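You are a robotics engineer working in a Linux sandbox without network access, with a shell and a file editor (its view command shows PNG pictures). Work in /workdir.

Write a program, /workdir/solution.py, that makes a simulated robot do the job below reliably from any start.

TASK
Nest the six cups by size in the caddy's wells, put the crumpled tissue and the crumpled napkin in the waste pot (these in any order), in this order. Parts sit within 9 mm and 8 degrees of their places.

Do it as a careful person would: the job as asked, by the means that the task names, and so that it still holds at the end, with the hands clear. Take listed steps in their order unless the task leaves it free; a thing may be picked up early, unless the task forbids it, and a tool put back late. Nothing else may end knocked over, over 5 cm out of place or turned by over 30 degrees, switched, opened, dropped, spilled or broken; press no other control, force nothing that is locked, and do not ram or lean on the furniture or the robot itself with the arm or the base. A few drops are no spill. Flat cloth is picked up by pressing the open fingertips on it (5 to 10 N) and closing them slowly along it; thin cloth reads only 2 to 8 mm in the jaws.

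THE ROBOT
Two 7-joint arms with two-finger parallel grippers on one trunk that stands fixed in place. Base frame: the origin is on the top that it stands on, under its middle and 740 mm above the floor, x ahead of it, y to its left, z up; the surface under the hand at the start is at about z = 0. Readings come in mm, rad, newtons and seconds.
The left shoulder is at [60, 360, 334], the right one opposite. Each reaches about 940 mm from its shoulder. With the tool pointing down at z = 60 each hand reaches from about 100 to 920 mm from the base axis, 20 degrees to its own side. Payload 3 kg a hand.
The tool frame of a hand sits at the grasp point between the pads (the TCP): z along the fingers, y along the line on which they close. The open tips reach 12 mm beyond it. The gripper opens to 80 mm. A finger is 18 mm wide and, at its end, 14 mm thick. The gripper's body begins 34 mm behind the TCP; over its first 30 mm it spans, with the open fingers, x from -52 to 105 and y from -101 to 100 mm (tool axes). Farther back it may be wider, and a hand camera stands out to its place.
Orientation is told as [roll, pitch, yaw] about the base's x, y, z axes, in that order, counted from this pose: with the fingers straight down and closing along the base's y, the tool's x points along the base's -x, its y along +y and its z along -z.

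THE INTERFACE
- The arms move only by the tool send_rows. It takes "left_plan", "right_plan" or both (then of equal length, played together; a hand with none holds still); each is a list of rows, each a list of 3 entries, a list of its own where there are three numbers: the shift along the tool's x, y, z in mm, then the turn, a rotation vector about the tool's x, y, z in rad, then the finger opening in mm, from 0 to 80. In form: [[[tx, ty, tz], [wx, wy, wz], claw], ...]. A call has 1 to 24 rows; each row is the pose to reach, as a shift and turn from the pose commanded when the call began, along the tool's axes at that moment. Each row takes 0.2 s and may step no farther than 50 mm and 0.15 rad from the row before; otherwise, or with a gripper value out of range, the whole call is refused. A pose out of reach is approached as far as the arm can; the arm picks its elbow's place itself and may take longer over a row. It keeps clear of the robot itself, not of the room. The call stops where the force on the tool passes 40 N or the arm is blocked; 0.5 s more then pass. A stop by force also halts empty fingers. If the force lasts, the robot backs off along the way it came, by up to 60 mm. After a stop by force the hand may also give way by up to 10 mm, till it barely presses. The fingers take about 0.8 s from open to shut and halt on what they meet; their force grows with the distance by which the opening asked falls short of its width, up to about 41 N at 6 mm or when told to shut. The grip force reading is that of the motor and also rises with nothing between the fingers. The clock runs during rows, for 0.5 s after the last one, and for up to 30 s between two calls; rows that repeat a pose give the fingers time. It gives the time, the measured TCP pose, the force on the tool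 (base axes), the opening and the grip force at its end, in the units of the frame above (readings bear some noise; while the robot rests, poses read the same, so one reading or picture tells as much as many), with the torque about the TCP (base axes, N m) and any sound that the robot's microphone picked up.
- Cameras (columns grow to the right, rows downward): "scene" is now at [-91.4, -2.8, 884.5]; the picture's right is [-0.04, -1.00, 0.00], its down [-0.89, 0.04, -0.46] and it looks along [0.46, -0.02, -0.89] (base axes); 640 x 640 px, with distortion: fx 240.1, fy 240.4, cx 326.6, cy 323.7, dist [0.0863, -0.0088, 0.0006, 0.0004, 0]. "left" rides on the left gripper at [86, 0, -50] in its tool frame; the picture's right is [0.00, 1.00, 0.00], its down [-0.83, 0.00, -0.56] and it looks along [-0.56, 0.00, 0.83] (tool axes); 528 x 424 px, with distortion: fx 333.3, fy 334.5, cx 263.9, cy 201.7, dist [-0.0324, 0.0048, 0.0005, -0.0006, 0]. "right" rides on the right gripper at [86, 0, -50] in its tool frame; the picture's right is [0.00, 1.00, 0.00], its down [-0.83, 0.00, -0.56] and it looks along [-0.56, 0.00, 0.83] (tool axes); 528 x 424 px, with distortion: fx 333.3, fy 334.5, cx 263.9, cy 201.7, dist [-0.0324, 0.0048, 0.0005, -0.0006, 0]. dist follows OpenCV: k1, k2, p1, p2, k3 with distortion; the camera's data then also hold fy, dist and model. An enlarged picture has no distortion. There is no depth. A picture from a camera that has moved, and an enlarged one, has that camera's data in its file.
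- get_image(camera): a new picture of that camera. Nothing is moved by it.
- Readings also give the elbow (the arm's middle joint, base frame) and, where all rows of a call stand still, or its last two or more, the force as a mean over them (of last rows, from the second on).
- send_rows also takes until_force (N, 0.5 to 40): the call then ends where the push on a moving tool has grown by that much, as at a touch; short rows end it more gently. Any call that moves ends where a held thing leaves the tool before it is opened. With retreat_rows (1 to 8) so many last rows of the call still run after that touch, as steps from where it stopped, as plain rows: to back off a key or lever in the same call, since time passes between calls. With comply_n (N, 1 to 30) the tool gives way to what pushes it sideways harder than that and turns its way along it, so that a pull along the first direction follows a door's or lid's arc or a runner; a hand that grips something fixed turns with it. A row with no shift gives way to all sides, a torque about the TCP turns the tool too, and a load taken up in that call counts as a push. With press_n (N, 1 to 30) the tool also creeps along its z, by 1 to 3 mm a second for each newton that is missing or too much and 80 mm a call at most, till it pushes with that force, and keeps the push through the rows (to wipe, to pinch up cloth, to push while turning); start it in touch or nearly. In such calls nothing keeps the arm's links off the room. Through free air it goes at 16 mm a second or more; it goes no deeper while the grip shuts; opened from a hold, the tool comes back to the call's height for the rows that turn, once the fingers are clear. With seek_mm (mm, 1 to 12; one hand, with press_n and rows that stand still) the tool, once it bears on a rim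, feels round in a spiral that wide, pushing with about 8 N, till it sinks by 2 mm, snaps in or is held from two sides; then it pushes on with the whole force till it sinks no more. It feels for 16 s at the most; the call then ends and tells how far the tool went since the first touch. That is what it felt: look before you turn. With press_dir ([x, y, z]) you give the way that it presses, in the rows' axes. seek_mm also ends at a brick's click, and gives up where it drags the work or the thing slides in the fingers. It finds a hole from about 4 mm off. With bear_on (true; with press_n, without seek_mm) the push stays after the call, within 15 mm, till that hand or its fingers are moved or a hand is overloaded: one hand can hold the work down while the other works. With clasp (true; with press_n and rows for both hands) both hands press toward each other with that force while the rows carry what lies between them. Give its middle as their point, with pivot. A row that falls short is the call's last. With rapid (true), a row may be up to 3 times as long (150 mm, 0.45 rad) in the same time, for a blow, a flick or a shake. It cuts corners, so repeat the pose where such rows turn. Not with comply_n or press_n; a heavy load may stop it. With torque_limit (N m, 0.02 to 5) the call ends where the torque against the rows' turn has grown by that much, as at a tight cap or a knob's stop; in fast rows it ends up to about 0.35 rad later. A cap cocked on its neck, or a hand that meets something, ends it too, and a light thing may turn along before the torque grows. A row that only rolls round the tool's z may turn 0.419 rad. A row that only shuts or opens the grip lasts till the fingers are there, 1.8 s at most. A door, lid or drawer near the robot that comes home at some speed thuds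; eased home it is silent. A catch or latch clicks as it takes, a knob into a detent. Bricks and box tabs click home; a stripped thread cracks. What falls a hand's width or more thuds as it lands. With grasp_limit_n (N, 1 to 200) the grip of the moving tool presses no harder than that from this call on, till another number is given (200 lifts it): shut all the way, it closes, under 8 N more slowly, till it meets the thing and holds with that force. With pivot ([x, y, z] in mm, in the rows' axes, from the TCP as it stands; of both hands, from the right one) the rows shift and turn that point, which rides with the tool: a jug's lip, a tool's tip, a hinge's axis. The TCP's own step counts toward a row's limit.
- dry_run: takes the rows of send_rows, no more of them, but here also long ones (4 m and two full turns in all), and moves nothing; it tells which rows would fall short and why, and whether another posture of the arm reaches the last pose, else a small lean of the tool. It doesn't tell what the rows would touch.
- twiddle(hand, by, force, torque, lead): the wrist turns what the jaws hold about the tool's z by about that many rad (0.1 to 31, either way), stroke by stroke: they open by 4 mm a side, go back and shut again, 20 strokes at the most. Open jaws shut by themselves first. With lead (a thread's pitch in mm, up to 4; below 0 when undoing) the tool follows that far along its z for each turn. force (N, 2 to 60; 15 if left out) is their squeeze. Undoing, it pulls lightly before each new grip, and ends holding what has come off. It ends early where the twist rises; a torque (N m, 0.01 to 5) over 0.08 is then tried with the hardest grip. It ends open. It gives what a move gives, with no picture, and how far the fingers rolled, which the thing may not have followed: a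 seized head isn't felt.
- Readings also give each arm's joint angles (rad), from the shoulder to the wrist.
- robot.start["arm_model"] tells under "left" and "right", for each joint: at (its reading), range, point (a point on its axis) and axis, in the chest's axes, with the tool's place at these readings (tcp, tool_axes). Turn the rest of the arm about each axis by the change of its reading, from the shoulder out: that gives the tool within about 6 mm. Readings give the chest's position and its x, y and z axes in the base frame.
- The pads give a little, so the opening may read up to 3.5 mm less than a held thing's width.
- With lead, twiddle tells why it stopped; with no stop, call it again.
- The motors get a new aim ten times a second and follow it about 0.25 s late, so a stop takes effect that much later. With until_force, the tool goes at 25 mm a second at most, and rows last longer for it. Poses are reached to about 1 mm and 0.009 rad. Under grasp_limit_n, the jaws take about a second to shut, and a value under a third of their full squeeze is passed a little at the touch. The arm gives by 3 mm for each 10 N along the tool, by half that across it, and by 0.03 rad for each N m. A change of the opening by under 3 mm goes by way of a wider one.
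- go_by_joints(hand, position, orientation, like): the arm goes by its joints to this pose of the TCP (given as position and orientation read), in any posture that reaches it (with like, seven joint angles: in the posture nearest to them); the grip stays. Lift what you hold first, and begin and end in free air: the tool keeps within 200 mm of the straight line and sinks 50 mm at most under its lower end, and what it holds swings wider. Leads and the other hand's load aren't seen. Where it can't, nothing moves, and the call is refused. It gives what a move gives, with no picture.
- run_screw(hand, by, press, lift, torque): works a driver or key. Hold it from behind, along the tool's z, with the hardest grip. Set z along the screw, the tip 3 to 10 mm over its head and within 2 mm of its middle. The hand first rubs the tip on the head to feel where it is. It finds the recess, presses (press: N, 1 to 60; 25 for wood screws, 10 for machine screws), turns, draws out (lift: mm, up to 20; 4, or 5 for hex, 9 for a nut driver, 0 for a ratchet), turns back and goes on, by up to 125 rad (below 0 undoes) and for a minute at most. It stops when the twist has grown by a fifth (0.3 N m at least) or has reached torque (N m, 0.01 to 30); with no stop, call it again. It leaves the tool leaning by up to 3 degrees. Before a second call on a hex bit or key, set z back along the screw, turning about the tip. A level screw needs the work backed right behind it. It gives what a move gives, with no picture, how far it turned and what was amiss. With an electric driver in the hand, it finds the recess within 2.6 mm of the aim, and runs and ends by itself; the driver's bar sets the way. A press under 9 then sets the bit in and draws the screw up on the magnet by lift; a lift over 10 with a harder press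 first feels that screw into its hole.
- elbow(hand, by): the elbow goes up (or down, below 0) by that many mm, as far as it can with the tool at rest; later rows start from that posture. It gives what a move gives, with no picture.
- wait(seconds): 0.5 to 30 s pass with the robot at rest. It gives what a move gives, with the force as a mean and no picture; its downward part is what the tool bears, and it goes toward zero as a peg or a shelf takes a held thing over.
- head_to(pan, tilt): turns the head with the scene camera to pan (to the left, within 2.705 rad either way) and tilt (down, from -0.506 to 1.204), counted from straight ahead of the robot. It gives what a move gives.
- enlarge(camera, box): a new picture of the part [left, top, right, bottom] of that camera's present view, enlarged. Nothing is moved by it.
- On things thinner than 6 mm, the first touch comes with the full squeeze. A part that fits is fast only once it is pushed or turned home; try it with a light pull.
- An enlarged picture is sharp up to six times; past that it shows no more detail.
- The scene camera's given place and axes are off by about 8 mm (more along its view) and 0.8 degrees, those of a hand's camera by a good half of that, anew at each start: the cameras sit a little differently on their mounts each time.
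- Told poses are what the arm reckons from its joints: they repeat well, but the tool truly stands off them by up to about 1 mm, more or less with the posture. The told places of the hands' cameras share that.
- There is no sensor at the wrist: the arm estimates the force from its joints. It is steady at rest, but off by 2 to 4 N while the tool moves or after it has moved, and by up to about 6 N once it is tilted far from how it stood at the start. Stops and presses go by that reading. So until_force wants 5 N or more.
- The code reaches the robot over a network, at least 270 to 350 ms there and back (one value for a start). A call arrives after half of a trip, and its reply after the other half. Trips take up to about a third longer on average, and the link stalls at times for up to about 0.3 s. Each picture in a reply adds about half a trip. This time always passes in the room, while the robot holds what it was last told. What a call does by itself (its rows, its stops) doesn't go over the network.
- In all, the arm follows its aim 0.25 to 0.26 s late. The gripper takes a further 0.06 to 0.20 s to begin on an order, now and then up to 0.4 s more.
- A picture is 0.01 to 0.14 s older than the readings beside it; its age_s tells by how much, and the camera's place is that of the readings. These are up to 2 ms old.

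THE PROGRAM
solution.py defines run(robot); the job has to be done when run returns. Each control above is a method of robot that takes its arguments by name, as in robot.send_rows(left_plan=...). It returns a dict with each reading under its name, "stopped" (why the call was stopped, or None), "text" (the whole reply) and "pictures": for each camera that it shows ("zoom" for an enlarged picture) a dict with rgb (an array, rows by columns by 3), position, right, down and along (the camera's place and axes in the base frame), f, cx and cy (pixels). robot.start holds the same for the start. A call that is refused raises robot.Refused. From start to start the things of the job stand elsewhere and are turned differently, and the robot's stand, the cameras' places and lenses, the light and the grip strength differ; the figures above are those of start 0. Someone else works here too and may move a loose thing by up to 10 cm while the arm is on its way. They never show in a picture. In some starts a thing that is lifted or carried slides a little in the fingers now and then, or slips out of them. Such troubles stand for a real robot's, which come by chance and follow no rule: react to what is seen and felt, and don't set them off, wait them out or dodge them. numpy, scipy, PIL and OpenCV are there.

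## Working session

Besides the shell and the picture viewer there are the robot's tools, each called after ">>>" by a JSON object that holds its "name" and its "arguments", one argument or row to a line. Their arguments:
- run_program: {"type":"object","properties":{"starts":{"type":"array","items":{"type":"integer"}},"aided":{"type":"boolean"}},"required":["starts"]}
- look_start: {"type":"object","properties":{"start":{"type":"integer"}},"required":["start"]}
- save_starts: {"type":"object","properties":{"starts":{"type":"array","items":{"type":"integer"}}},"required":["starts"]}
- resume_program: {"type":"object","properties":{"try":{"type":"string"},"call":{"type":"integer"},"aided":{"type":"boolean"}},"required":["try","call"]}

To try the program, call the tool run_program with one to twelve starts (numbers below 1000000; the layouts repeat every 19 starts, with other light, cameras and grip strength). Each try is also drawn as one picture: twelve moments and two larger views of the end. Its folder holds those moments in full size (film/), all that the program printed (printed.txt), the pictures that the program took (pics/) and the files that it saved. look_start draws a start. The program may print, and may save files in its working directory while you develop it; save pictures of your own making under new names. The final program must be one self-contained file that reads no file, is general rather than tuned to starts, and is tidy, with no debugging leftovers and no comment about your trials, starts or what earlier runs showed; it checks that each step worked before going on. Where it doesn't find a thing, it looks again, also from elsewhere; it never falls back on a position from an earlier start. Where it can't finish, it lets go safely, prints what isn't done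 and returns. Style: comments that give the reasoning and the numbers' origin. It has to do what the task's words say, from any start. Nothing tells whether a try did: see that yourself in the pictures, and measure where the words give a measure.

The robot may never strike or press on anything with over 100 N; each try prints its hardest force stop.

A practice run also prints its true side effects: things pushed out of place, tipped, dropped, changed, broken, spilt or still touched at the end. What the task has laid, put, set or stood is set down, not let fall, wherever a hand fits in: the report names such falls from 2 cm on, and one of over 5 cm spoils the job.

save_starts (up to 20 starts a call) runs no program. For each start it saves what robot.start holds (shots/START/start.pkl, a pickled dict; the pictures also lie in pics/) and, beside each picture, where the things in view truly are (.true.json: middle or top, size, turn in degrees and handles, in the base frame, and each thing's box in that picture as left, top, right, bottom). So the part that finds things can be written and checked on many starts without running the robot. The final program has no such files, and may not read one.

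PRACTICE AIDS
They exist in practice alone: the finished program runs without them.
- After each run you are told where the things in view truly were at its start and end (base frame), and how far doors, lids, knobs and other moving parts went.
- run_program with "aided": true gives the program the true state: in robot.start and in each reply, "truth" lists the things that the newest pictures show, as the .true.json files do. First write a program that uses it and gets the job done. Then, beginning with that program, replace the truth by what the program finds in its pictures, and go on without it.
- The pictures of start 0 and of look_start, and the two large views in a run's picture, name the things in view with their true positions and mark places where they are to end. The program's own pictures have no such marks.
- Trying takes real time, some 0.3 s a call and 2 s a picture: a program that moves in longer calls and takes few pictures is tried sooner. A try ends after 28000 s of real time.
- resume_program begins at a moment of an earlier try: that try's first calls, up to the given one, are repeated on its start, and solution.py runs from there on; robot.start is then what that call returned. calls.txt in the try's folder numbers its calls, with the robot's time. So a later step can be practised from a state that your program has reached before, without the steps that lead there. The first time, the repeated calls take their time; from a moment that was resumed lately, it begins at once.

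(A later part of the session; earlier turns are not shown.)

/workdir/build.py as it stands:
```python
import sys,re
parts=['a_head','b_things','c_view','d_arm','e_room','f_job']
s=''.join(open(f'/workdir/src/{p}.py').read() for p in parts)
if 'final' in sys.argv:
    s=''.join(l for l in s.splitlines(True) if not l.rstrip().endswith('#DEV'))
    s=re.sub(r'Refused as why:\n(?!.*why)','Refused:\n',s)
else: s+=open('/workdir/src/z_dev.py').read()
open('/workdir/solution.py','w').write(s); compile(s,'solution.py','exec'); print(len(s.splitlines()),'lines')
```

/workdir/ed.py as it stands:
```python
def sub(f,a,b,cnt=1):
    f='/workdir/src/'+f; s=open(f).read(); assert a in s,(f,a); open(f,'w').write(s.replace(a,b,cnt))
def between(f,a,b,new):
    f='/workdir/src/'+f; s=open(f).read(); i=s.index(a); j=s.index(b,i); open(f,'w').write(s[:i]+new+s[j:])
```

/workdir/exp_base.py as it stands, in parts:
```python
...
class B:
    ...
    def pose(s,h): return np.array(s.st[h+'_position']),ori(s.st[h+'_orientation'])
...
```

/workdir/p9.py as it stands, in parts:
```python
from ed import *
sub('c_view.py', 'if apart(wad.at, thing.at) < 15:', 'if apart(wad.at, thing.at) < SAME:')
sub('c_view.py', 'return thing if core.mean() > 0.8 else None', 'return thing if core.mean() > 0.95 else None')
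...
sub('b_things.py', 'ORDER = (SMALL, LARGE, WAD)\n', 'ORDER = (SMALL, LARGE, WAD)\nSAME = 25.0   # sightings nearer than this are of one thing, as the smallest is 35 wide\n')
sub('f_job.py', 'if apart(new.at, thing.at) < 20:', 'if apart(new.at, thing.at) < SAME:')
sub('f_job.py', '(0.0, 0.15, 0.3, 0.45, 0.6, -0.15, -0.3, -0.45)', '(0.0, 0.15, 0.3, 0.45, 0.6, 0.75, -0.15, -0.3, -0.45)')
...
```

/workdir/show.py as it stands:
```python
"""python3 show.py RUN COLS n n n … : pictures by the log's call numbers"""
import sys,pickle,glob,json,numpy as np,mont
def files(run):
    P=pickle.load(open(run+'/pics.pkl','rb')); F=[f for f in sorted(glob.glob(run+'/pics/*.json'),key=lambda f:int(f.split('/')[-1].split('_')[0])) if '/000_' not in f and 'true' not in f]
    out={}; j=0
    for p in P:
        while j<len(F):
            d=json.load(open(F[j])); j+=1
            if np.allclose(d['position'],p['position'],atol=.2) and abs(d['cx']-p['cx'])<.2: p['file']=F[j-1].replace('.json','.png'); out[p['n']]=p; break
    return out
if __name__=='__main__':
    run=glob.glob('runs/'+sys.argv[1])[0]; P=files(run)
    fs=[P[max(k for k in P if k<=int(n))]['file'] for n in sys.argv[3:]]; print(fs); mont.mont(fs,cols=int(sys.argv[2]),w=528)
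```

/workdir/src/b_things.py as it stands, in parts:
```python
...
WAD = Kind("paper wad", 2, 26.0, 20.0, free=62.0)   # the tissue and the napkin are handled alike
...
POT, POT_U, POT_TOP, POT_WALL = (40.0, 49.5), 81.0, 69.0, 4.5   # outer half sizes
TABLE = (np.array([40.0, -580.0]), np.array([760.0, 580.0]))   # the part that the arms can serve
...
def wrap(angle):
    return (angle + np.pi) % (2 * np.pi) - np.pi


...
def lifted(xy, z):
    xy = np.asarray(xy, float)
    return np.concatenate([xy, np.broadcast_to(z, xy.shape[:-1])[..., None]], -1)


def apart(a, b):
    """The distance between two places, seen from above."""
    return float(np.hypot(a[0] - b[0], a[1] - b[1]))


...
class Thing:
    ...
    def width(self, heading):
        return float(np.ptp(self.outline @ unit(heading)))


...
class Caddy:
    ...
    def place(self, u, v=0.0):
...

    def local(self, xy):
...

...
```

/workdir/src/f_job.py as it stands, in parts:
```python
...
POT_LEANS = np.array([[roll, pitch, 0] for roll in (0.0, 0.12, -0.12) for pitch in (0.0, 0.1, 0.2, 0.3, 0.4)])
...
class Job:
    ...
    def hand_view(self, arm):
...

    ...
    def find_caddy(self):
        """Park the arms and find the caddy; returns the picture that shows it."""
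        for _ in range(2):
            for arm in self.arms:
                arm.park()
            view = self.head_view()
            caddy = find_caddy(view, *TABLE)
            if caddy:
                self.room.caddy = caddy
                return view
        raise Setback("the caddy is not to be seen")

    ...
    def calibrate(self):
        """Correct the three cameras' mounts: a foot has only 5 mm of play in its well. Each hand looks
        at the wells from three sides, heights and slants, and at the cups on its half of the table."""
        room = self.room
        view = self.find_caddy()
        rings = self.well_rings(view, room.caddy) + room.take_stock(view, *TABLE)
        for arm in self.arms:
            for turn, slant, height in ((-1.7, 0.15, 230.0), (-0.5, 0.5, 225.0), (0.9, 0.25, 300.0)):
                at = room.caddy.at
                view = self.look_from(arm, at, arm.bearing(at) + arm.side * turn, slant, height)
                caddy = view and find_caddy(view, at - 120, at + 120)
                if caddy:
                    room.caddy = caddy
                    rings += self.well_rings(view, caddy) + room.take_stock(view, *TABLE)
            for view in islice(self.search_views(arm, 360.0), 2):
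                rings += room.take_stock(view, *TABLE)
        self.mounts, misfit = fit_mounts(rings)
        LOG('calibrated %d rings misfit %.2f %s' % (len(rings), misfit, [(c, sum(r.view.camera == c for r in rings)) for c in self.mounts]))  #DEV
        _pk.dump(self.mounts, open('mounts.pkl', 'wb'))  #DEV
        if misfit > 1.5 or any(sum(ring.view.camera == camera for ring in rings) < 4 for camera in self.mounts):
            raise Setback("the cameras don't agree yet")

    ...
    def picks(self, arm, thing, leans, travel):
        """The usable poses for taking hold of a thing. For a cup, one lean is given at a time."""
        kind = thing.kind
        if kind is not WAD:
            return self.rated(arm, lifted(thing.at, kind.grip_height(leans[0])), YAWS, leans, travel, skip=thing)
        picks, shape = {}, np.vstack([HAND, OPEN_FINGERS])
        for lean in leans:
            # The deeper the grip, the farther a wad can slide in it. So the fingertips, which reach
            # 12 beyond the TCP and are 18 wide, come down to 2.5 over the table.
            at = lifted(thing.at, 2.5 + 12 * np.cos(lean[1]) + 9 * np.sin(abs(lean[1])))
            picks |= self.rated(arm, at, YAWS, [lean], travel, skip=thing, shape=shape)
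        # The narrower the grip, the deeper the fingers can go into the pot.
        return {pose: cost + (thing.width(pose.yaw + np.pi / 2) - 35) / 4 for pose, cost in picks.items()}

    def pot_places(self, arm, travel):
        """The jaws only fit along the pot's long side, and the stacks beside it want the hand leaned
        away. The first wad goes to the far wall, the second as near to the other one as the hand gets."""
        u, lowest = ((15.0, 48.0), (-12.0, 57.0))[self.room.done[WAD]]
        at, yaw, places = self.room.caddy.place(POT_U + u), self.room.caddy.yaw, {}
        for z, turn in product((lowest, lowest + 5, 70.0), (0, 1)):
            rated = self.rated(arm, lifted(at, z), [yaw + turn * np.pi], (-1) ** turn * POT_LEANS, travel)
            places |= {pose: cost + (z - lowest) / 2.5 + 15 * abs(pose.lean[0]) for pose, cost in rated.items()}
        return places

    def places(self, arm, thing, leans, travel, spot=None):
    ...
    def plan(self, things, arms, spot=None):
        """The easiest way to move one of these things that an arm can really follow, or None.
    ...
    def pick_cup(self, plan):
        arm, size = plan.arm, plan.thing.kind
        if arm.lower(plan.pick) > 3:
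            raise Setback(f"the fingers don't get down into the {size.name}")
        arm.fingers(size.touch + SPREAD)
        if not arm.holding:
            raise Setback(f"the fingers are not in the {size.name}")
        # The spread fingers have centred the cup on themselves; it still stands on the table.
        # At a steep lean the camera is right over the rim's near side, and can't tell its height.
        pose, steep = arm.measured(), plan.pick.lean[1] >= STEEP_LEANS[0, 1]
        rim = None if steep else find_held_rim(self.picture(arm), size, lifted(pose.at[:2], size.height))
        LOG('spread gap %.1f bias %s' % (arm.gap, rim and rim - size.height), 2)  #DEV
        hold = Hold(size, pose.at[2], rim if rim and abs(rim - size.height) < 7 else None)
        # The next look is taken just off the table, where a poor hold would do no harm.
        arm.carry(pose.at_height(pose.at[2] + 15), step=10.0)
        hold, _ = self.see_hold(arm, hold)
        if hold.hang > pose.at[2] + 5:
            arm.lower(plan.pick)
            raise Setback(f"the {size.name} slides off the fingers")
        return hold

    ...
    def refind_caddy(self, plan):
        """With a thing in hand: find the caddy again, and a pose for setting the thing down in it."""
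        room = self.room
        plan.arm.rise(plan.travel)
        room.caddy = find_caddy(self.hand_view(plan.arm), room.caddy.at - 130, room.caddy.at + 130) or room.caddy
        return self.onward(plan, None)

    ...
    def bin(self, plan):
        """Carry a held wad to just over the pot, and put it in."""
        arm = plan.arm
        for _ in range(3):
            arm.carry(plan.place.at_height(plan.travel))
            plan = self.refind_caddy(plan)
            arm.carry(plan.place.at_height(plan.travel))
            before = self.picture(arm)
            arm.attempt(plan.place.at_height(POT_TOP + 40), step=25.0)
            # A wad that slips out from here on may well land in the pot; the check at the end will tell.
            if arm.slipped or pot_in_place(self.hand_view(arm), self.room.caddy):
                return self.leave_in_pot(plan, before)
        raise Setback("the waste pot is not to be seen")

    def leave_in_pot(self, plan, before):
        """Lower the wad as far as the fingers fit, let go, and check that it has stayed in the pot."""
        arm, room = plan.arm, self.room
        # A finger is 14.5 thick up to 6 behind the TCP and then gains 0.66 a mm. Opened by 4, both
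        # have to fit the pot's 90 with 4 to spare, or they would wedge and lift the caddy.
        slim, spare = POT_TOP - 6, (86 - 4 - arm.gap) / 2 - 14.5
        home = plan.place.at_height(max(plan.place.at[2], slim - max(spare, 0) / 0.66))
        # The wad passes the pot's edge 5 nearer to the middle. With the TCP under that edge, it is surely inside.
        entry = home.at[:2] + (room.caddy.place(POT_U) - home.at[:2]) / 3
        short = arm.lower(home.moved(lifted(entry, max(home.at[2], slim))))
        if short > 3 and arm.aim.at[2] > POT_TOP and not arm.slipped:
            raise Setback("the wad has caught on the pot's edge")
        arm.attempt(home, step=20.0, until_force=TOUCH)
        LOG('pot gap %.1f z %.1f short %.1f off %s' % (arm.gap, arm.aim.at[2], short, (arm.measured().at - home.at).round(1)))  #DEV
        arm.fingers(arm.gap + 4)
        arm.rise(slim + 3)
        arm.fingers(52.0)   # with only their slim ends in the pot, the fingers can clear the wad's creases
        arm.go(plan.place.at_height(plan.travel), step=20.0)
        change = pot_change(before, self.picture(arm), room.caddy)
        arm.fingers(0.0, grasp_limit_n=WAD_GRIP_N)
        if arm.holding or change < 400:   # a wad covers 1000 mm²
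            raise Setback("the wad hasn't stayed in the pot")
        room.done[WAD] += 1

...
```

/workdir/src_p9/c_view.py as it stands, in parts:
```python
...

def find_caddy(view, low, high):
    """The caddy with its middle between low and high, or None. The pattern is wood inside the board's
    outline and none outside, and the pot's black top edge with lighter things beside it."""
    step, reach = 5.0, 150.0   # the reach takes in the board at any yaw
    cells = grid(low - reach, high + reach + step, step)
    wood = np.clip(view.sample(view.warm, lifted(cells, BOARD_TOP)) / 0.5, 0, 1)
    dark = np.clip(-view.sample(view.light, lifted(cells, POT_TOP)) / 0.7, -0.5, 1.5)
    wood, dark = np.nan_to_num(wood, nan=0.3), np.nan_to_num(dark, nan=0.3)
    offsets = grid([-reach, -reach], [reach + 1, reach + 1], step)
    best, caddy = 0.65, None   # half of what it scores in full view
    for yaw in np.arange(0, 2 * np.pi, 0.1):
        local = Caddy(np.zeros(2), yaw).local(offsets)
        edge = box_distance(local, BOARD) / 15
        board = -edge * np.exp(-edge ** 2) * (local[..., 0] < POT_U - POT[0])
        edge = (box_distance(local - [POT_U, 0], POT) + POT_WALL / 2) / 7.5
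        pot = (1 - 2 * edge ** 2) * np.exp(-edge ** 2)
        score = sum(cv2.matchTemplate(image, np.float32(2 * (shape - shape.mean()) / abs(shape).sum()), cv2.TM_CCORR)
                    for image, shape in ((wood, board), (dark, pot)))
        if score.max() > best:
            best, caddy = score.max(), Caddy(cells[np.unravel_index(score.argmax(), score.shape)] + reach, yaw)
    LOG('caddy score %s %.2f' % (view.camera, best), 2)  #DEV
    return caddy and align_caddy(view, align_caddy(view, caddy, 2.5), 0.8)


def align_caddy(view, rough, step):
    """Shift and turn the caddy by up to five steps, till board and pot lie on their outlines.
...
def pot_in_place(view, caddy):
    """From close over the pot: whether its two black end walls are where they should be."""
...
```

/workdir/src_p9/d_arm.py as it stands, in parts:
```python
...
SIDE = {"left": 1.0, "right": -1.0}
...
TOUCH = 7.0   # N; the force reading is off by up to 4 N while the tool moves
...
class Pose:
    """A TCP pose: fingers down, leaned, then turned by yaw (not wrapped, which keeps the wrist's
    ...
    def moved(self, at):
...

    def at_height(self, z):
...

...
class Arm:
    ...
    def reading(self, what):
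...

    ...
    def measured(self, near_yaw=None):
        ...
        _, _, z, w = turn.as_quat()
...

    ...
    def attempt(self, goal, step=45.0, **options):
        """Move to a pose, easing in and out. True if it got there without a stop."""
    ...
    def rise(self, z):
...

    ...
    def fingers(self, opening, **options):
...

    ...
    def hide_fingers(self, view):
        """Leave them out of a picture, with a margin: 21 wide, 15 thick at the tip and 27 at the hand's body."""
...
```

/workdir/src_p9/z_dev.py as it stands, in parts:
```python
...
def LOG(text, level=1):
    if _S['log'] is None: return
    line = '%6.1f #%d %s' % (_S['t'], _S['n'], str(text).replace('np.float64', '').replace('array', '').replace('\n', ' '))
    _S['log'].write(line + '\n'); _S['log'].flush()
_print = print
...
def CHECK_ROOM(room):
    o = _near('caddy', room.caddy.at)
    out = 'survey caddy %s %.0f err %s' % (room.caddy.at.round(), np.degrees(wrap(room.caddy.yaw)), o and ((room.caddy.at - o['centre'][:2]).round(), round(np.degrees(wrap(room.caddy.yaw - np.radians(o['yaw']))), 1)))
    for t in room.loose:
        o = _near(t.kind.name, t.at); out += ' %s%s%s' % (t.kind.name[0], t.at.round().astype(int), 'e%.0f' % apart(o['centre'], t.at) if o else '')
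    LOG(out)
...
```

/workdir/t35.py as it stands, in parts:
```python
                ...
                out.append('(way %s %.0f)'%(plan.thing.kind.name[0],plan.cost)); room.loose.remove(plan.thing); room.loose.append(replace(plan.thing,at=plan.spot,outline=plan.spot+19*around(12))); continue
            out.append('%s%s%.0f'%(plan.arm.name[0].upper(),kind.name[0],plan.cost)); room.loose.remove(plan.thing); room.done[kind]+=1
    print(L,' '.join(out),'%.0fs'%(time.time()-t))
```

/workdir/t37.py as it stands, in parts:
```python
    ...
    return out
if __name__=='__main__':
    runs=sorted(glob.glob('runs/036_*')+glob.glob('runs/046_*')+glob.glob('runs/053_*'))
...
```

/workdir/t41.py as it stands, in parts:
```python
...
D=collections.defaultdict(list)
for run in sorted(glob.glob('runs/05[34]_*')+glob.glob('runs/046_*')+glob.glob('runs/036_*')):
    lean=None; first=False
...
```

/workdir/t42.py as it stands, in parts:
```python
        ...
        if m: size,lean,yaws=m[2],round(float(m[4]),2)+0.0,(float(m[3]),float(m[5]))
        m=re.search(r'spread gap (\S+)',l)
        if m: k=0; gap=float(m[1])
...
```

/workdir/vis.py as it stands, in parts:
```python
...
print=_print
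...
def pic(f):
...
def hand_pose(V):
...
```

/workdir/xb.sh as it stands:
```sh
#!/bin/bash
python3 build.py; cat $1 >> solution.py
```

View /workdir/m2.png

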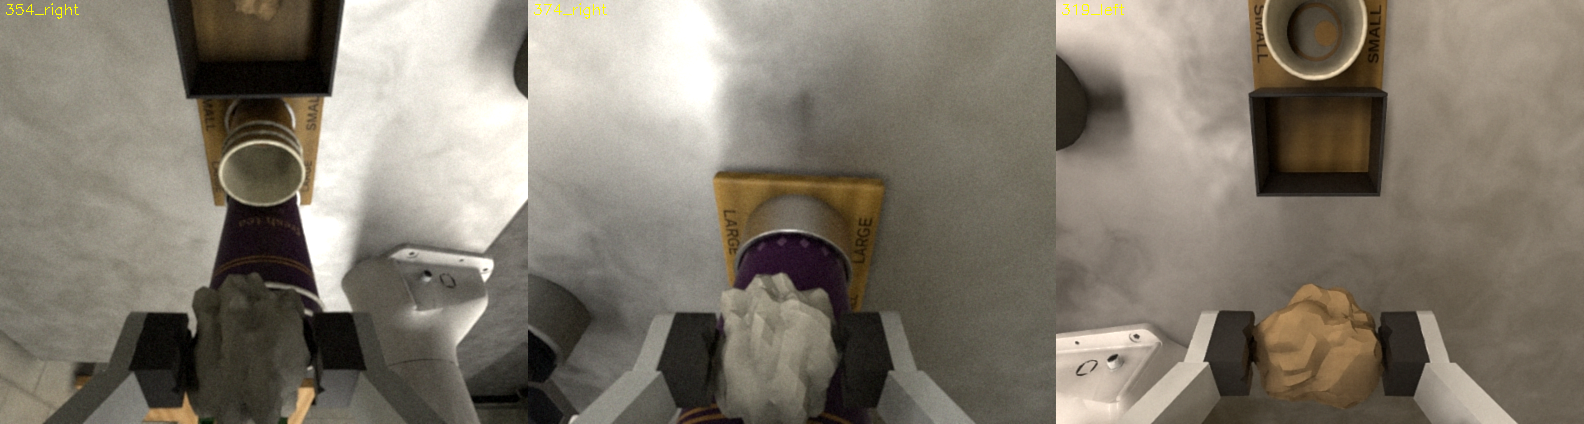

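View /workdir/m.png

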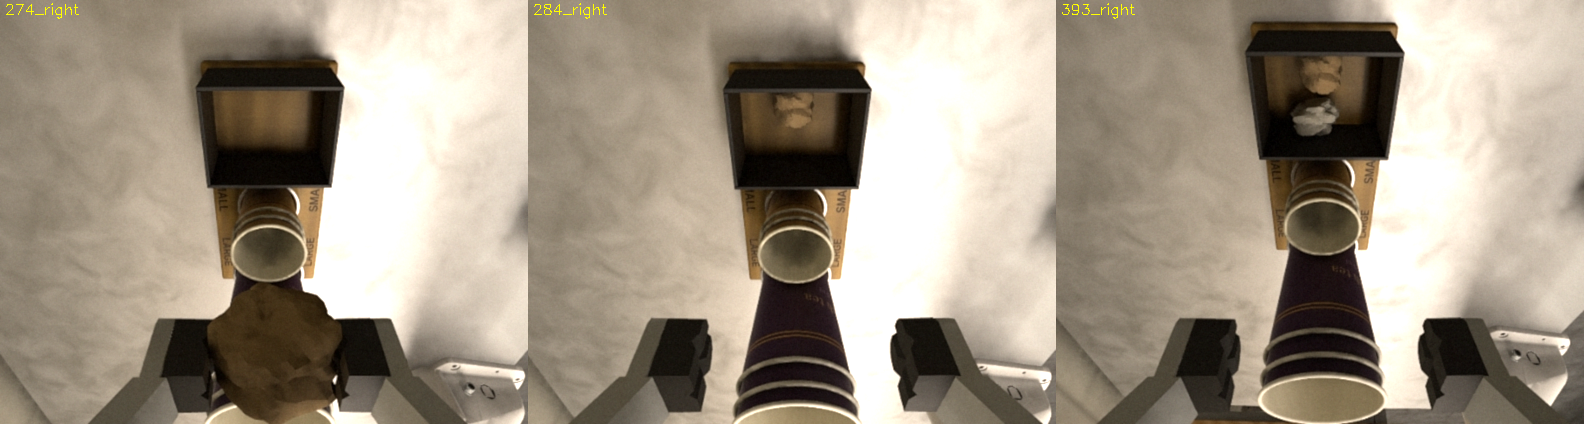

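```bash
cd /workdir; grep "pot gap\|pot edge" runs/063_start406/log.txt runs/063_start403/log.txt runs/063_start400/log.txt | cut -c1-110; grep "paper wad at" runs/063_start40[036]/log.txt | cut -c14-170; cat > x16.py <<'E'
def run(robot):
    arm = min((Arm(robot, n) for n in SIDE), key=lambda a: a.reading("position")[2])
    arm.opening = 0.0
    arm.aim = arm.measured(0.0)
    def show(tag):
        T = robot.get_image(camera=arm.name)['truth']
        p = arm.measured()
        pot = [o for o in T if 'waste' in o['name']]
        if pot: show.c = Caddy(np.array(pot[0]['top'][:2]), np.radians(pot[0]['yaw']))
        _print(tag, 'tcp', show.c.local(p.at[:2]).round(), p.at[2].round(), 'gap', arm.gap, *[(o['name'][9:], *show.c.local(np.array(o['centre'][:2])).round().tolist(), o['centre'][2], 'tilt', o['tilt'], 'yaw', round(o['yaw'] - np.degrees(show.c.yaw)) % 180) for o in T if 'crumpled' in o['name'] and apart(o['centre'], p.at) < 70])
    show('held')
    arm.fingers(arm.gap + 4); show('+4')
    arm.rise(66); show('risen')
    arm.fingers(52.0); show('52')
E
./xb.sh x16.py
```

```text
runs/063_start406/log.txt: 525.0 #278 pot edge 22 points, [1.69 2.04]
runs/063_start406/log.txt: 530.6 #281 pot gap 32.8 z 53.1 short -0.3 off [-0.2 -0.2  0.2]
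runs/063_start406/log.txt: 589.0 #314 pot edge 10 points, [1.71 2.06]
runs/063_start406/log.txt: 594.5 #317 pot gap 32.2 z 57.2 short 0.2 off [ 0.7 -0.2  0.5]
runs/063_start403/log.txt: 534.3 #282 pot edge 14 points, [1.49 1.98]
runs/063_start403/log.txt: 540.0 #285 pot gap 37.0 z 51.1 short -0.5 off [ 0.4 -0.   0.5]
runs/063_start403/log.txt: 599.4 #326 pot edge 30 points, [1.52 2.38]
runs/063_start403/log.txt: 604.8 #329 pot gap 38.5 z 62.2 short -0.4 off [-0.2 -0.   0.5]
runs/063_start400/log.txt: 527.7 #288 pot edge 22 points, [1.53 1.98]
runs/063_start400/log.txt: 534.0 #291 pot gap 34.4 z 53.1 short -0.2 off [0.1 0.3 0.3]
runs/063_start400/log.txt: 588.6 #321 pot edge 30 points, [2.02 2.42]
runs/063_start400/log.txt: 593.8 #324 pot gap 33.0 z 61.9 short -0.2 off [-0.  -0.1 -0.2]
t400/log.txt: 493.8 #269 plan left paper wad at [297. 324.] cost 10.0 pick yaw 0.00 lean 0.45 room 33 place yaw -1.59 lean [0.  0.2] z 53 room 13 refusals 0 
t400/log.txt: 502.1 #272 plan left paper wad at [298. 326.] cost 10.5 pick yaw 0.00 lean 0.45 room 33 place yaw -1.59 lean [0.  0.2] z 53 room 13 refusals 0 
t400/log.txt: 522.7 #284 plan left paper wad at [299. 324.] cost 6.6 pick yaw -1.59 lean 0.20 room 126 place yaw -1.57 lean [0.  0.2] z 53 room 13 refusals 0
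t400/log.txt: 552.5 #302 plan right paper wad at [ 310. -412.] cost 14.4 pick yaw -0.79 lean 0.45 room 33 place yaw 1.55 lean [-0.  -0.2] z 62 room 14 refusa
t400/log.txt: 560.6 #305 plan right paper wad at [ 310. -412.] cost 11.9 pick yaw 0.26 lean 0.45 room 33 place yaw 1.55 lean [-0.  -0.2] z 62 room 14 refusal
t400/log.txt: 583.6 #317 plan right paper wad at [ 310. -413.] cost 9.3 pick yaw 1.55 lean -0.20 room 120 place yaw 1.57 lean [-0.  -0.2] z 62 room 14 refusa
t403/log.txt: 499.8 #261 plan right paper wad at [235. 301.] cost 15.8 pick yaw 0.00 lean 0.60 room 23 place yaw 1.14 lean [-0. -0.] z 48 room 11 refusals 3 
t403/log.txt: 507.8 #265 plan right paper wad at [234. 302.] cost 14.8 pick yaw 0.00 lean 0.60 room 23 place yaw 1.14 lean [-0. -0.] z 48 room 11 refusals 0 
t403/log.txt: 530.0 #278 plan right paper wad at [236. 301.] cost 6.5 pick yaw 1.14 lean 0.00 room 123 place yaw 1.16 lean [-0. -0.] z 48 room 11 refusals 0 
t403/log.txt: 563.3 #305 plan right paper wad at [ 255. -204.] cost 26.6 pick yaw -1.05 lean 0.60 room 9 place yaw 1.14 lean [-0.  -0.2] z 62 room 14 refusal
t403/log.txt: 570.5 #309 plan right paper wad at [ 256. -204.] cost 24.4 pick yaw -1.05 lean 0.60 room 10 place yaw 1.14 lean [-0.  -0.2] z 62 room 14 refusa
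t403/log.txt: 594.3 #322 plan right paper wad at [ 254. -204.] cost 8.9 pick yaw 1.14 lean -0.20 room 119 place yaw 1.16 lean [-0.  -0.2] z 62 room 14 refusa
t406/log.txt: 485.2 #258 plan left paper wad at [506. 236.] cost 8.6 pick yaw -2.62 lean 0.00 room 46 place yaw -1.65 lean [0.  0.2] z 53 room 13 refusals 0 
t406/log.txt: 497.9 #262 plan left paper wad at [510. 236.] cost 8.9 pick yaw -1.05 lean 0.00 room 48 place yaw -1.65 lean [0.  0.2] z 53 room 13 refusals 0 
t406/log.txt: 519.8 #274 plan left paper wad at [512. 234.] cost 6.5 pick yaw -1.65 lean 0.20 room 126 place yaw -1.64 lean [0.  0.2] z 53 room 13 refusals 0
t406/log.txt: 554.2 #293 plan left paper wad at [ 286. -256.] cost 10.4 pick yaw -2.62 lean 0.00 room 36 place yaw -1.66 lean [0.  0.3] z 57 room 8 refusals 
t406/log.txt: 562.3 #297 plan left paper wad at [ 290. -258.] cost 8.3 pick yaw -2.36 lean 0.00 room 48 place yaw -1.66 lean [0.  0.3] z 57 room 8 refusals 0
t406/log.txt: 584.6 #310 plan left paper wad at [ 286. -260.] cost 7.2 pick yaw -1.66 lean 0.30 room 126 place yaw -1.64 lean [0.  0.3] z 57 room 8 refusals 
1527 lines
```

>>> {"name": "resume_program", "arguments": {
  "try": "063_start406",
  "call": 281,
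  "aided": true
}}

```text
start 406: the program ran to its end; ended at 536 s after 7 calls; force stops 0; side effects: none; picture: runs/064_start406/film.png
truly, at the start (base frame, mm): cup caddy middle [283.0, 4.0, 35.0], turned -94.0 degrees; small used cup middle [164.0, -144.0, 34.0], turned -69.0 degrees; small used cup middle [427.0, -52.0, 34.0], turned -99.0 degrees; small used cup middle [531.0, -14.0, 34.0], turned -152.0 degrees; large used cup middle [198.0, 239.0, 78.0], turned -61.0 degrees; large used cup middle [631.0, 148.0, 78.0], turned -40.0 degrees; large used cup middle [434.0, -255.0, 78.0], turned -18.0 degrees; crumpled tissue middle [287.0, -258.0, 14.0], turned -148.0 degrees; waste pot top [277.0, -76.0, 14.0], turned -94.0 degrees; crumpled napkin middle [509.0, 236.0, 12.0], turned 122.0 degrees
truly, at the end (base frame, mm): cup caddy middle [283.0, 4.0, 35.0], turned -94.0 degrees; small used cup middle [282.0, 6.0, 69.0], turned -141.0 degrees; small used cup middle [282.0, 6.0, 48.0], turned -96.0 degrees; large used cup middle [289.0, 83.0, 117.0], turned -61.0 degrees; large used cup middle [289.0, 83.0, 103.0], turned -25.0 degrees; large used cup middle [289.0, 83.0, 92.0], turned -21.0 degrees; crumpled tissue middle [287.0, -258.0, 14.0], turned -148.0 degrees; waste pot top [277.0, -76.0, 14.0], turned -94.0 degrees; crumpled napkin middle [276.0, -83.0, 26.0], turned 88.0 degrees
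held tcp [15.  0.] 53.0 gap 32.8 ('napkin', 11.0, -0.0, 52.0, 'tilt', 11, 'yaw', 5)
+4 tcp [15.  0.] 53.0 gap 36.9 ('napkin', 7.0, -1.0, 26.0, 'tilt', 0, 'yaw', 2)
risen tcp [15.  0.] 67.0 gap 36.9 ('napkin', 7.0, -1.0, 26.0, 'tilt', 0, 'yaw', 2)
52 tcp [15.  0.] 66.0 gap 51.7 ('napkin', 7.0, -1.0, 26.0, 'tilt', 0, 'yaw', 2)
```

```bash
cd /workdir; for s in 471 404 405; do grep "pot gap\|paper wad at" runs/063_start$s/log.txt | sed 's/cost [0-9.]* //; s/refusals.*//; s/plan //; s/paper wad //' | cut -c8-140 | sed -n '2p;4p;6p;8p'; done
```

```text
#216 left at [320. 448.] pick yaw -0.00 lean 0.45 room 33 place yaw -2.76 lean [-0.  -0.1] z 53 room 15 
#236 pot gap 33.9 z 53.0 short -0.7 off [-0.  -0.5  0. ]
#257 right at [ 191. -266.] pick yaw 0.79 lean 0.60 room 23 place yaw 0.38 lean [0.  0.3] z 57 room 8 
#276 pot gap 38.8 z 57.2 short -0.5 off [-0.   0.   0.5]
#276 left at [214. 266.] pick yaw -0.79 lean 0.60 room 23 place yaw 0.07 lean [-0. -0.] z 48 room 11 
#297 pot gap 38.0 z 51.7 short -0.2 off [0.1 0.2 0.1]
#315 right at [ 210. -266.] pick yaw -0.26 lean 0.60 room 14 place yaw 0.07 lean [-0.  -0.2] z 62 room 14 
#334 pot gap 33.1 z 62.0 short -0.2 off [-0.2  0.   0. ]
#221 left at [314. 346.] pick yaw -0.00 lean 0.45 room 33 place yaw -2.01 lean [-0.  -0.1] z 53 room 15 
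#241 pot gap 36.6 z 53.1 short -0.2 off [-0.   0.   0.2]
#255 right at [ 457. -302.] pick yaw 1.31 lean 0.00 room 48 place yaw 1.13 lean [0.  0.3] z 57 room 8 
#274 pot gap 33.6 z 56.9 short -0.3 off [ 0.2 -0.3 -0.3]
```

>>> {"name": "resume_program", "arguments": {
  "try": "063_start471",
  "call": 236,
  "aided": true
}}

```text
start 471: the program ran to its end; ended at 505 s after 7 calls; force stops 0; side effects: none; picture: runs/065_start471/film.png
truly, at the start (base frame, mm): cup caddy middle [201.0, 43.0, 35.0], turned 22.0 degrees; small used cup middle [189.0, -162.0, 34.0], turned -175.0 degrees; small used cup middle [531.0, 61.0, 34.0], turned 26.0 degrees; small used cup middle [425.0, -2.0, 34.0], turned -105.0 degrees; large used cup middle [292.0, 288.0, 78.0], turned -108.0 degrees; large used cup middle [511.0, 219.0, 78.0], turned -83.0 degrees; large used cup middle [465.0, -253.0, 78.0], turned 67.0 degrees; crumpled tissue middle [193.0, -263.0, 14.0], turned 140.0 degrees; waste pot top [276.0, 73.0, 14.0], turned 22.0 degrees; crumpled napkin middle [322.0, 447.0, 12.0], turned -49.0 degrees
truly, at the end (base frame, mm): cup caddy middle [201.0, 43.0, 35.0], turned 22.0 degrees; small used cup middle [202.0, 43.0, 67.0], turned 147.0 degrees; large used cup middle [128.0, 13.0, 123.0], turned -48.0 degrees; large used cup middle [128.0, 13.0, 105.0], turned -55.0 degrees; large used cup middle [128.0, 13.0, 92.0], turned 67.0 degrees; crumpled tissue middle [193.0, -263.0, 14.0], turned 140.0 degrees
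held tcp [13.  0.] 53.0 gap 33.9 ('napkin', 13.0, 0.0, 52.0, 'tilt', 31, 'yaw', 120)
+4 tcp [13.  0.] 53.0 gap 38.1 ('napkin', 7.0, 1.0, 29.0, 'tilt', 10, 'yaw', 145)
risen tcp [13.  1.] 66.0 gap 38.1 ('napkin', 5.0, 2.0, 26.0, 'tilt', 0, 'yaw', 145)
52 tcp [13.  1.] 66.0 gap 52.1 ('napkin', 5.0, 2.0, 26.0, 'tilt', 0, 'yaw', 145)
```

```bash
cd /workdir; cat vis.py | head -30; cat t38.py | head -30; python3 - <<'E'
import show,glob
P=show.files('runs/063_start407'); p=P[309]; print(p['tags'],list(p['rep'].keys()),p['file']); print(open(p['file'].replace('.png','.json')).read()[:400])
E
```

```text
import numpy as np,cv2,dev,time,json,glob,geo
for f in ('a_head','b_things','c_view','d_arm','e_room','f_job','z_dev'): exec(open('/workdir/src/'+f+'.py').read(),globals())
print=_print
def LOG(t,l=1): print('  ',t)
def pic(f):
    d=geo.load(f.replace('.png','')); 
    for k in ('position','right','down','along'): d[k]=np.array(d[k])
    V=View('scene' if 'zoom' in f else 'left' if 'left' in f else 'right',d); m=f.split('/pics')[0]+'/mounts.pkl'
    import os
    return V.mounted(_pk.load(open(m,'rb'))[V.camera]) if os.path.exists(m) else V
def hand_pose(V):
    # tool pose from the told camera
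    c,s=np.cos(.595),np.sin(.595); C=np.array([[0,1,0],[-c,0,-s],[-s,0,c]]); axes=np.array([V.picture[k] for k in ('right','down','along')]).T@C
    return V.picture['position']-axes@CAMERA_PLACE,axes
from vis import *
import show
P=show.files('runs/053_start219'); p=P[221]; print(p['file'])
V=pic(p['file']); at,axes=hand_pose(V); pose=Pose(at,0,np.zeros(3)); pose.__dict__['axes']=axes
class A: gap=24.0; measured=lambda s: pose
Arm.hide_fingers(A(),V)
for well in ([364.1,39.0],[364.5,39.4],[361.2,40.2]):
  for t in BOARD_TOP+LARGE.height+LARGE.pitch*np.arange(3):
    r=trace_ring(V,np.array(well),LARGE.radius,t,8.0,0.2); print(well,t,r and (r.share,r.radius,r.centre), V.shown(lifted(np.array(well)+LARGE.radius*SPOKES,t)))
im=V.picture['rgb'].copy(); im[V.blind>0]//=2
cv2.imwrite('m.png',cv2.resize(im[...,::-1],None,fx=1.5,fy=1.5))
['picture', 'hand_view', 'refind_caddy', 'bin', 'move', 'one_round'] ['stopped', 'taken'] runs/063_start407/pics/354_right.png
{"position": [267.2, -104.5, 282.9], "right": [-0.9998, -0.0205, 0.001], "down": [-0.0136, 0.6968, 0.7172], "along": [-0.0153, 0.717, -0.6969], "f": 333.3, "cx": 263.9, "cy": 201.7, "fy": 334.5, "dist": [-0.0324, 0.0048, 0.0005, -0.0006, 0], "model": "radial", "age_s": 0.043}
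```

```bash
cd /workdir; cat > t44.py <<'E'
from vis import *
import vis, show, re, pickle, sys
from multiprocessing import Pool
def cases():
    out=[]
    for run in sorted(glob.glob('runs/05[349]_*')+glob.glob('runs/06[23]_*')+glob.glob('runs/046_*')):
        L=open(run+'/log.txt').read().splitlines(); P=show.files(run)
        for n,p in P.items():
            if 'refind_caddy' not in p['tags']: continue
            sv=[l for l in L if 'survey caddy' in l and int(l.split('#')[1].split()[0])<n][-1]
            m=re.search(r'caddy \[(.*?)\] (\S+)',sv); gap=[float(re.search(r'gap (\S+)',l)[1]) for l in L if ('wad gap' in l or 'spread gap' in l) and int(l.split('#')[1].split()[0])<n][-1]
            out.append((run,n,p['file'],np.array(m[1].split(),float),np.radians(float(m[2])),gap,'bin' in p['tags']))
    return out
def view_of(c):
    V=pic(c[2]); at,axes=hand_pose(V); pose=Pose(at,0,np.zeros(3)); pose.__dict__['axes']=axes
    class A: gap=c[5]; measured=lambda s: pose
    Arm.hide_fingers(A(),V); return V,axes
def one(c):
    logs=[]; vis.LOG=lambda t,l=1: logs.append(t)
    V,axes=view_of(c)
    f=find_caddy(V,c[3]-130,c[3]+130)
    true=Caddy(c[3],c[4]); a=align_caddy(V,align_caddy(V,true,2.5),0.8)
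    err=lambda f: f and (round(apart(f.place(POT_U),true.place(POT_U)),1),round(np.degrees(wrap(f.yaw-c[4]))))
    ok=f and pot_in_place(V,f); ok2=pot_in_place(V,a)
    return c[0][5:],c[1],c[6],round(float(np.arcsin(axes[2,0])),2),logs[0].split()[-1],err(f),ok,err(a),ok2,logs[-1]
if __name__=='__main__':
    C=cases(); pickle.dump(C,open('t44.pkl','wb')); print(len(C))
    R=Pool(4).map(one,C)
    for r in R:
        if r[5] is None or r[5][0]>5 or not r[6] or not r[8] or r[7][0]>5 or float(r[4])<.8: print(*[str(x).replace('np.float64','') for x in r])
E
time python3 t44.py
```

```text
147
046_start215 263 True -0.2 0.76 (3.0, -1) True (3.2, -2) True pot edge 24 points, [1.09 1.9 ]
053_start222 232 True 0.19 0.91 (5.1, 0) True (5.1, 0) True pot edge 30 points, [1.42 1.83]
053_start224 63 False 0.0 0.95 (76.2, -2) False (12.9, 5) False pot edge 30 points, [-0.06  0.1 ]
053_start226 231 True 0.19 0.74 (2.6, 1) True (2.6, 1) True pot edge 30 points, [1.23 1.66]
054_start300 146 False 0.3 0.65 None None (0.8, 0) False pot edge 26 points, [-0.13 -0.02]
054_start302 360 True 0.19 0.79 (1.6, 1) True (1.6, 1) True pot edge 30 points, [1.06 1.7 ]
054_start335 262 False 0.3 0.65 None None (3.8, 0) False pot edge 28 points, [-0.09 -0.01]
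059_start309 174 False -0.0 0.76 (1.9, 1) False (1.9, 1) False pot edge 30 points, [-0.02  0.14]
059_start309 337 True 0.3 1.03 (5.3, 0) True (5.3, 0) True pot edge 30 points, [1.38 1.65]
063_start401 237 True 0.2 0.76 (0.2, 1) True (0.0, 1) True pot edge 30 points, [1.09 1.79]
063_start403 172 False 0.15 0.67 (202.9, -176) False (10.9, 2) False pot edge 1 points, [0.69 0.69]
063_start403 177 False 0.15 0.74 (163.1, -178) False (1.4, 1) True pot edge 30 points, [0.92 1.47]
063_start403 181 False 0.15 0.70 (165.2, 179) False (1.6, 1) True pot edge 30 points, [0.79 1.2 ]
063_start407 309 True -0.2 0.74 (245.6, 180) False (4.2, 0) True pot edge 22 points, [1.42 2.16]
063_start407 330 True -0.0 0.65 None None (2.5, 0) False pot edge 15 points, [0.01 0.05]
063_start407 349 True 0.01 0.65 None None (2.5, 0) False pot edge 15 points, [0.01 0.06]
063_start407 396 True -0.2 0.77 (245.6, 180) False (4.2, 0) True pot edge 22 points, [1.47 2.1 ]
063_start407 425 True 0.0 0.65 None None (2.6, 0) False pot edge 15 points, [-0.3  -0.04]
063_start407 451 True 0.0 0.65 None None (3.0, 1) False pot edge 15 points, [-0.23 -0.07]
063_start407 505 True -0.21 0.77 (250.6, 179) False (4.2, 0) True pot edge 22 points, [1.52 2.1 ]
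real	0m29.585s
user	0m44.171s
sys	0m6.112s
```

```bash
cd /workdir; python3 - <<'E'
from ed import *
sub('c_view.py','''def find_caddy(view, low, high):
    """The caddy with its middle between low and high, or None. The pattern is wood inside the board's
    outline and none outside, and the pot's black top edge with lighter things beside it."""
    step, reach = 5.0, 150.0   # the reach takes in the board at any yaw
''','''def find_caddy(view, known=None):
    """The caddy, or None. The pattern is wood inside the board's outline and none outside, and the pot's
    black top edge with lighter things beside it. A hand camera shows only a part of it, where dark cups
    could pass for the pot of a caddy turned round; so it seeks no farther than a known one may be moved."""
    low, high = (known.at - 120, known.at + 120) if known else TABLE
    yaws = known.yaw + np.arange(-7, 8) / 10 if known else np.arange(0, 2 * np.pi, 0.1)
    step, reach = 5.0, 150.0   # the reach takes in the board at any yaw
''')
sub('c_view.py','for yaw in np.arange(0, 2 * np.pi, 0.1):\n        local = Caddy','for yaw in yaws:\n        local = Caddy')
sub('f_job.py','caddy = find_caddy(view, *TABLE)','caddy = find_caddy(view)')
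sub('f_job.py','find_caddy(view, at - 120, at + 120)','find_caddy(view, room.caddy)')
sub('f_job.py','find_caddy(self.hand_view(plan.arm), room.caddy.at - 130, room.caddy.at + 130)','find_caddy(self.hand_view(plan.arm), room.caddy)')
s=open('t44.py').read().replace('find_caddy(V,c[3]-130,c[3]+130)','find_caddy(V,Caddy(c[3],c[4]))'); open('t44.py','w').write(s)
E
grep -n "find_caddy" src/*.py | cut -c1-140; python3 t44.py;  python3 show.py 063_start403 3 171 176 172
```

```text
src/c_view.py:200:def find_caddy(view, known=None):
src/f_job.py:89:    def find_caddy(self):
src/f_job.py:95:            caddy = find_caddy(view)
src/f_job.py:110:        view = self.find_caddy()
src/f_job.py:116:                caddy = view and find_caddy(view, room.caddy)
src/f_job.py:147:        room.take_stock(self.find_caddy(), *TABLE)
src/f_job.py:150:            room.take_stock(self.find_caddy(), *TABLE)
src/f_job.py:394:    def refind_caddy(self, plan):
src/f_job.py:398:        room.caddy = find_caddy(self.hand_view(plan.arm), room.caddy) or room.caddy
src/f_job.py:415:            plan = self.refind_caddy(plan)
src/f_job.py:441:            plan = self.refind_caddy(plan)
src/f_job.py:552:                    self.find_caddy()
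147
046_start215 263 True -0.2 0.76 (3.2, -2) True (3.2, -2) True pot edge 24 points, [1.09 1.9 ]
053_start222 232 True 0.19 0.97 (5.1, 0) True (5.1, 0) True pot edge 30 points, [1.42 1.83]
053_start224 63 False 0.0 0.98 (76.0, -2) False (12.9, 5) False pot edge 30 points, [-0.06  0.1 ]
053_start226 231 True 0.19 0.75 (2.6, 1) True (2.6, 1) True pot edge 30 points, [1.23 1.66]
054_start300 146 False 0.3 0.65 None None (0.8, 0) False pot edge 26 points, [-0.13 -0.02]
054_start335 262 False 0.3 0.65 None None (3.8, 0) False pot edge 28 points, [-0.09 -0.01]
059_start305 283 True 0.2 0.79 (1.8, 0) True (1.8, 0) True pot edge 30 points, [0.95 1.65]
059_start309 174 False -0.0 0.78 (1.9, 1) False (1.9, 1) False pot edge 30 points, [-0.02  0.14]
059_start309 337 True 0.3 1.06 (5.3, 0) True (5.3, 0) True pot edge 30 points, [1.38 1.65]
063_start401 237 True 0.2 0.77 (0.0, 1) True (0.0, 1) True pot edge 30 points, [1.09 1.79]
063_start403 172 False 0.15 0.65 None None (10.9, 2) False pot edge 1 points, [0.69 0.69]
063_start403 177 False 0.15 0.72 (1.4, 1) True (1.4, 1) True pot edge 30 points, [0.92 1.47]
063_start403 181 False 0.15 0.65 None None (1.6, 1) True pot edge 30 points, [0.79 1.2 ]
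063_start406 273 True 0.2 0.77 (1.3, 1) True (1.3, 1) True pot edge 30 points, [1.3  1.93]
063_start407 330 True -0.0 0.65 None None (2.5, 0) False pot edge 15 points, [0.01 0.05]
063_start407 349 True 0.01 0.65 None None (2.5, 0) False pot edge 15 points, [0.01 0.06]
063_start407 425 True 0.0 0.65 None None (2.6, 0) False pot edge 15 points, [-0.3  -0.04]
063_start407 451 True 0.0 0.65 None None (3.0, 1) False pot edge 15 points, [-0.23 -0.07]
['runs/063_start403/pics/206_right.png', 'runs/063_start403/pics/211_right.png', 'runs/063_start403/pics/207_right.png']
```

View /workdir/m.png

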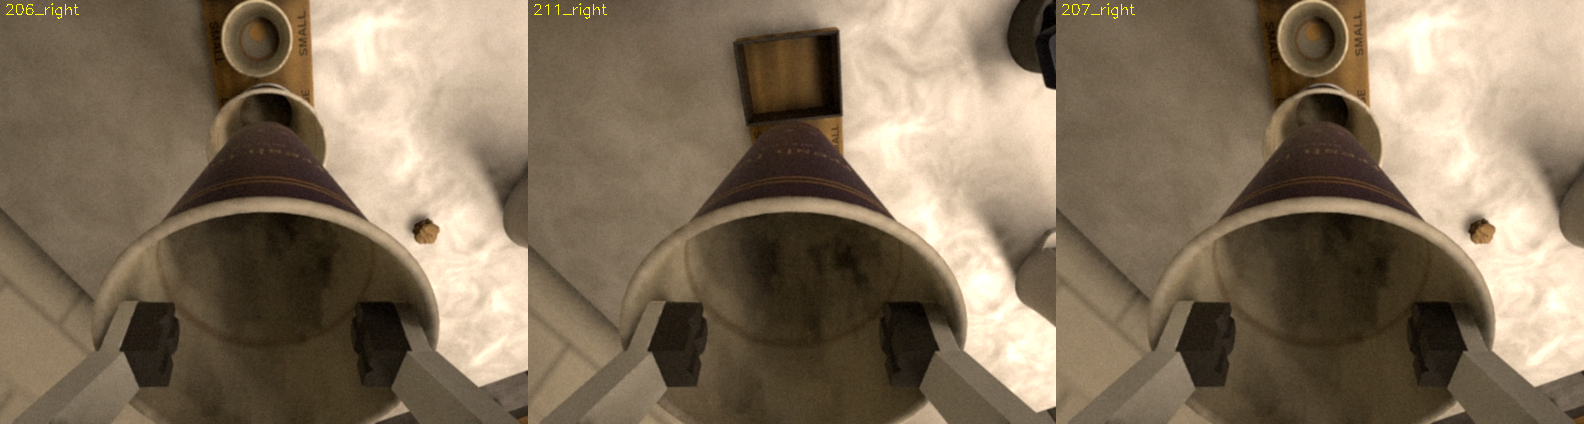

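```bash
cd /workdir; grep "survey\|Setback" runs/063_start409/log.txt | tail -14 | cut -c1-120; python3 - <<'E'
from ed import *
sub('f_job.py','''            arm.attempt(plan.place.at_height(POT_TOP + 40), step=25.0)
''','''            arm.attempt(plan.place.at_height(POT_TOP + 40), step=25.0, until_force=TOUCH)
''')
sub('f_job.py','''        arm.fingers(arm.gap + 4)
''','''        kept = arm.holding
        arm.fingers(arm.gap + 4)
''')
sub('f_job.py','''        if arm.holding or change < 400:   # a wad covers 1000 mm²
''','''        # A wad covers 1000 mm², but the napkin is as brown as the pot's floor, and a wall may hide half of it.
        # So one that was kept until it was inside needs less proof than one that slipped out above.
        if arm.holding or change < (150 if kept else 400):
''')
sub('f_job.py','''        # The narrower the grip, the deeper the fingers can go into the pot.
        return {pose: cost + (thing.width(pose.yaw + np.pi / 2) - 35) / 4 for pose, cost in picks.items()}
''','''        # The narrower the grip, the deeper the fingers can go into the pot. They will lean by 0.2 or 0.3 there.
        return {pose: cost + (thing.width(pose.yaw + np.pi / 2) - 35) / 4 + 4 * max(0, 0.15 - pose.lean[1])
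                for pose, cost in picks.items()}
''')
between('f_job.py','''        """The jaws only fit along the pot's long side''','''        return places
''','''        """The jaws only fit along the pot's long side, and the stacks beside it want the hand leaned away.
        The first wad goes to the far wall, the second as near to the other one as the hand gets.
        With the camera over the stacks, the hand leans as for a pick, and the pot is in full view.
        The other way round it would tip the wad, which then rolls to the middle, under the next one."""
        u, lowest = ((15.0, 48.0), (-12.0, 57.0))[self.room.done[WAD]]
        at, yaw, places = self.room.caddy.place(POT_U + u), self.room.caddy.yaw, {}
        for z, turn in product((lowest, lowest + 5, 70.0), (0, 1)):
            rated = self.rated(arm, lifted(at, z), [yaw + turn * np.pi], (-1) ** turn * POT_LEANS, travel)
            places |= {pose: cost + (z - lowest) / 2.5 + 15 * abs(pose.lean[0]) + 5 * turn
                       for pose, cost in rated.items()}
''')
s=open('t35.py').read().replace("out.append('%s%s%.0f'%(plan.arm.name[0].upper(),kind.name[0],plan.cost))","out.append('%s%s%.0f'%(plan.arm.name[0].upper(),kind.name[0],plan.cost)+(kind is WAD)*('[%.2f %.1f z%d t%d]'%(plan.pick.lean[1],plan.place.lean[1],plan.place.at[2],abs(wrap(plan.place.yaw-room.caddy.yaw))>1)))"); open('t35.py','w').write(s)
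E
python3 build.py; python3 t35.py | cut -d' ' -f1,8-
```

```text
 774.2 #389 survey caddy [368. -42.] -88 err None p[ 364 -417]
 780.7 #393 Setback: the paper wad is no longer where it was.
 929.7 #465 survey caddy [368. -42.] -88 err None
 929.7 #465 Setback: no further paper wad is to be seen.
1097.5 #547 survey caddy [368. -42.] -88 err None
1097.5 #547 Setback: no further paper wad is to be seen.
1220.5 #606 survey caddy [368. -42.] -88 err None p[132 245]
1226.8 #703 Setback: no arm has a clear way to a paper wad.
1261.9 #706 survey caddy [368. -42.] -88 err None p[132 245]
1271.8 #875 Setback: no arm has a clear way to a paper wad.
1333.2 #878 survey caddy [368. -42.] -88 err None p[132 245]
1343.2 #975 Setback: no arm has a clear way to a paper wad.
1378.5 #978 survey caddy [368. -42.] -88 err None p[132 245]
1387.9 #1075 Setback: no arm has a clear way to a paper wad.
1537 lines
0 Lp9[0.30 0.2 z53 t0] Lp11[0.45 0.3 z57 t0] 5s
1 Lp9[0.45 0.2 z53 t0] Lp13[0.45 0.3 z57 t0] 5s
2 Lp7[0.15 0.2 z53 t0] Lp9[0.30 0.3 z57 t0] 5s
3 Lp7[0.15 0.2 z53 t0] Rp19[0.45 -0.2 z62 t1] 5s
4 Lp11[0.45 0.2 z53 t0] Lp12[0.45 0.3 z57 t0] 6s
5 Lp22[0.45 0.2 z53 t0] Lp26[0.60 0.3 z57 t0] 5s
6 Rp7[0.15 0.2 z53 t0] Rp9[0.15 0.3 z57 t0] 5s
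7 Lp7[0.15 0.2 z53 t0] Lp8[0.15 0.3 z57 t0] 5s
8 Lp7[0.30 0.2 z53 t0] Lp11[0.45 0.3 z57 t0] 4s
9 Lp7[0.30 0.2 z53 t0] Lp9[0.30 0.3 z57 t0] 5s
10 Lp7[0.15 0.2 z53 t0] Lp20[0.60 0.3 z57 t0] 5s
11 Lp8[0.30 0.2 z53 t0] Lp10[0.45 0.3 z57 t0] 6s
12 Lp8[0.15 0.2 z53 t0] Rp13[0.45 0.3 z57 t0] 5s
13 Lp7[0.15 0.2 z53 t0] Lp8[0.15 0.3 z57 t0] 6s
14 Lp7[0.30 0.2 z53 t0] Rp10[0.15 0.3 z57 t0] 5s
15 Lp8[0.45 0.2 z53 t0] Rp16[0.60 0.3 z57 t0] 5s
16 Rp9[0.30 0.2 z53 t0] Rp10[0.45 0.3 z57 t0] 5s
17 Lp7[0.15 0.2 z53 t0] Lp10[0.45 0.3 z57 t0] 5s
18 Lp9[0.30 0.2 z53 t0] Lp10[0.45 0.3 z57 t0] 5s
```

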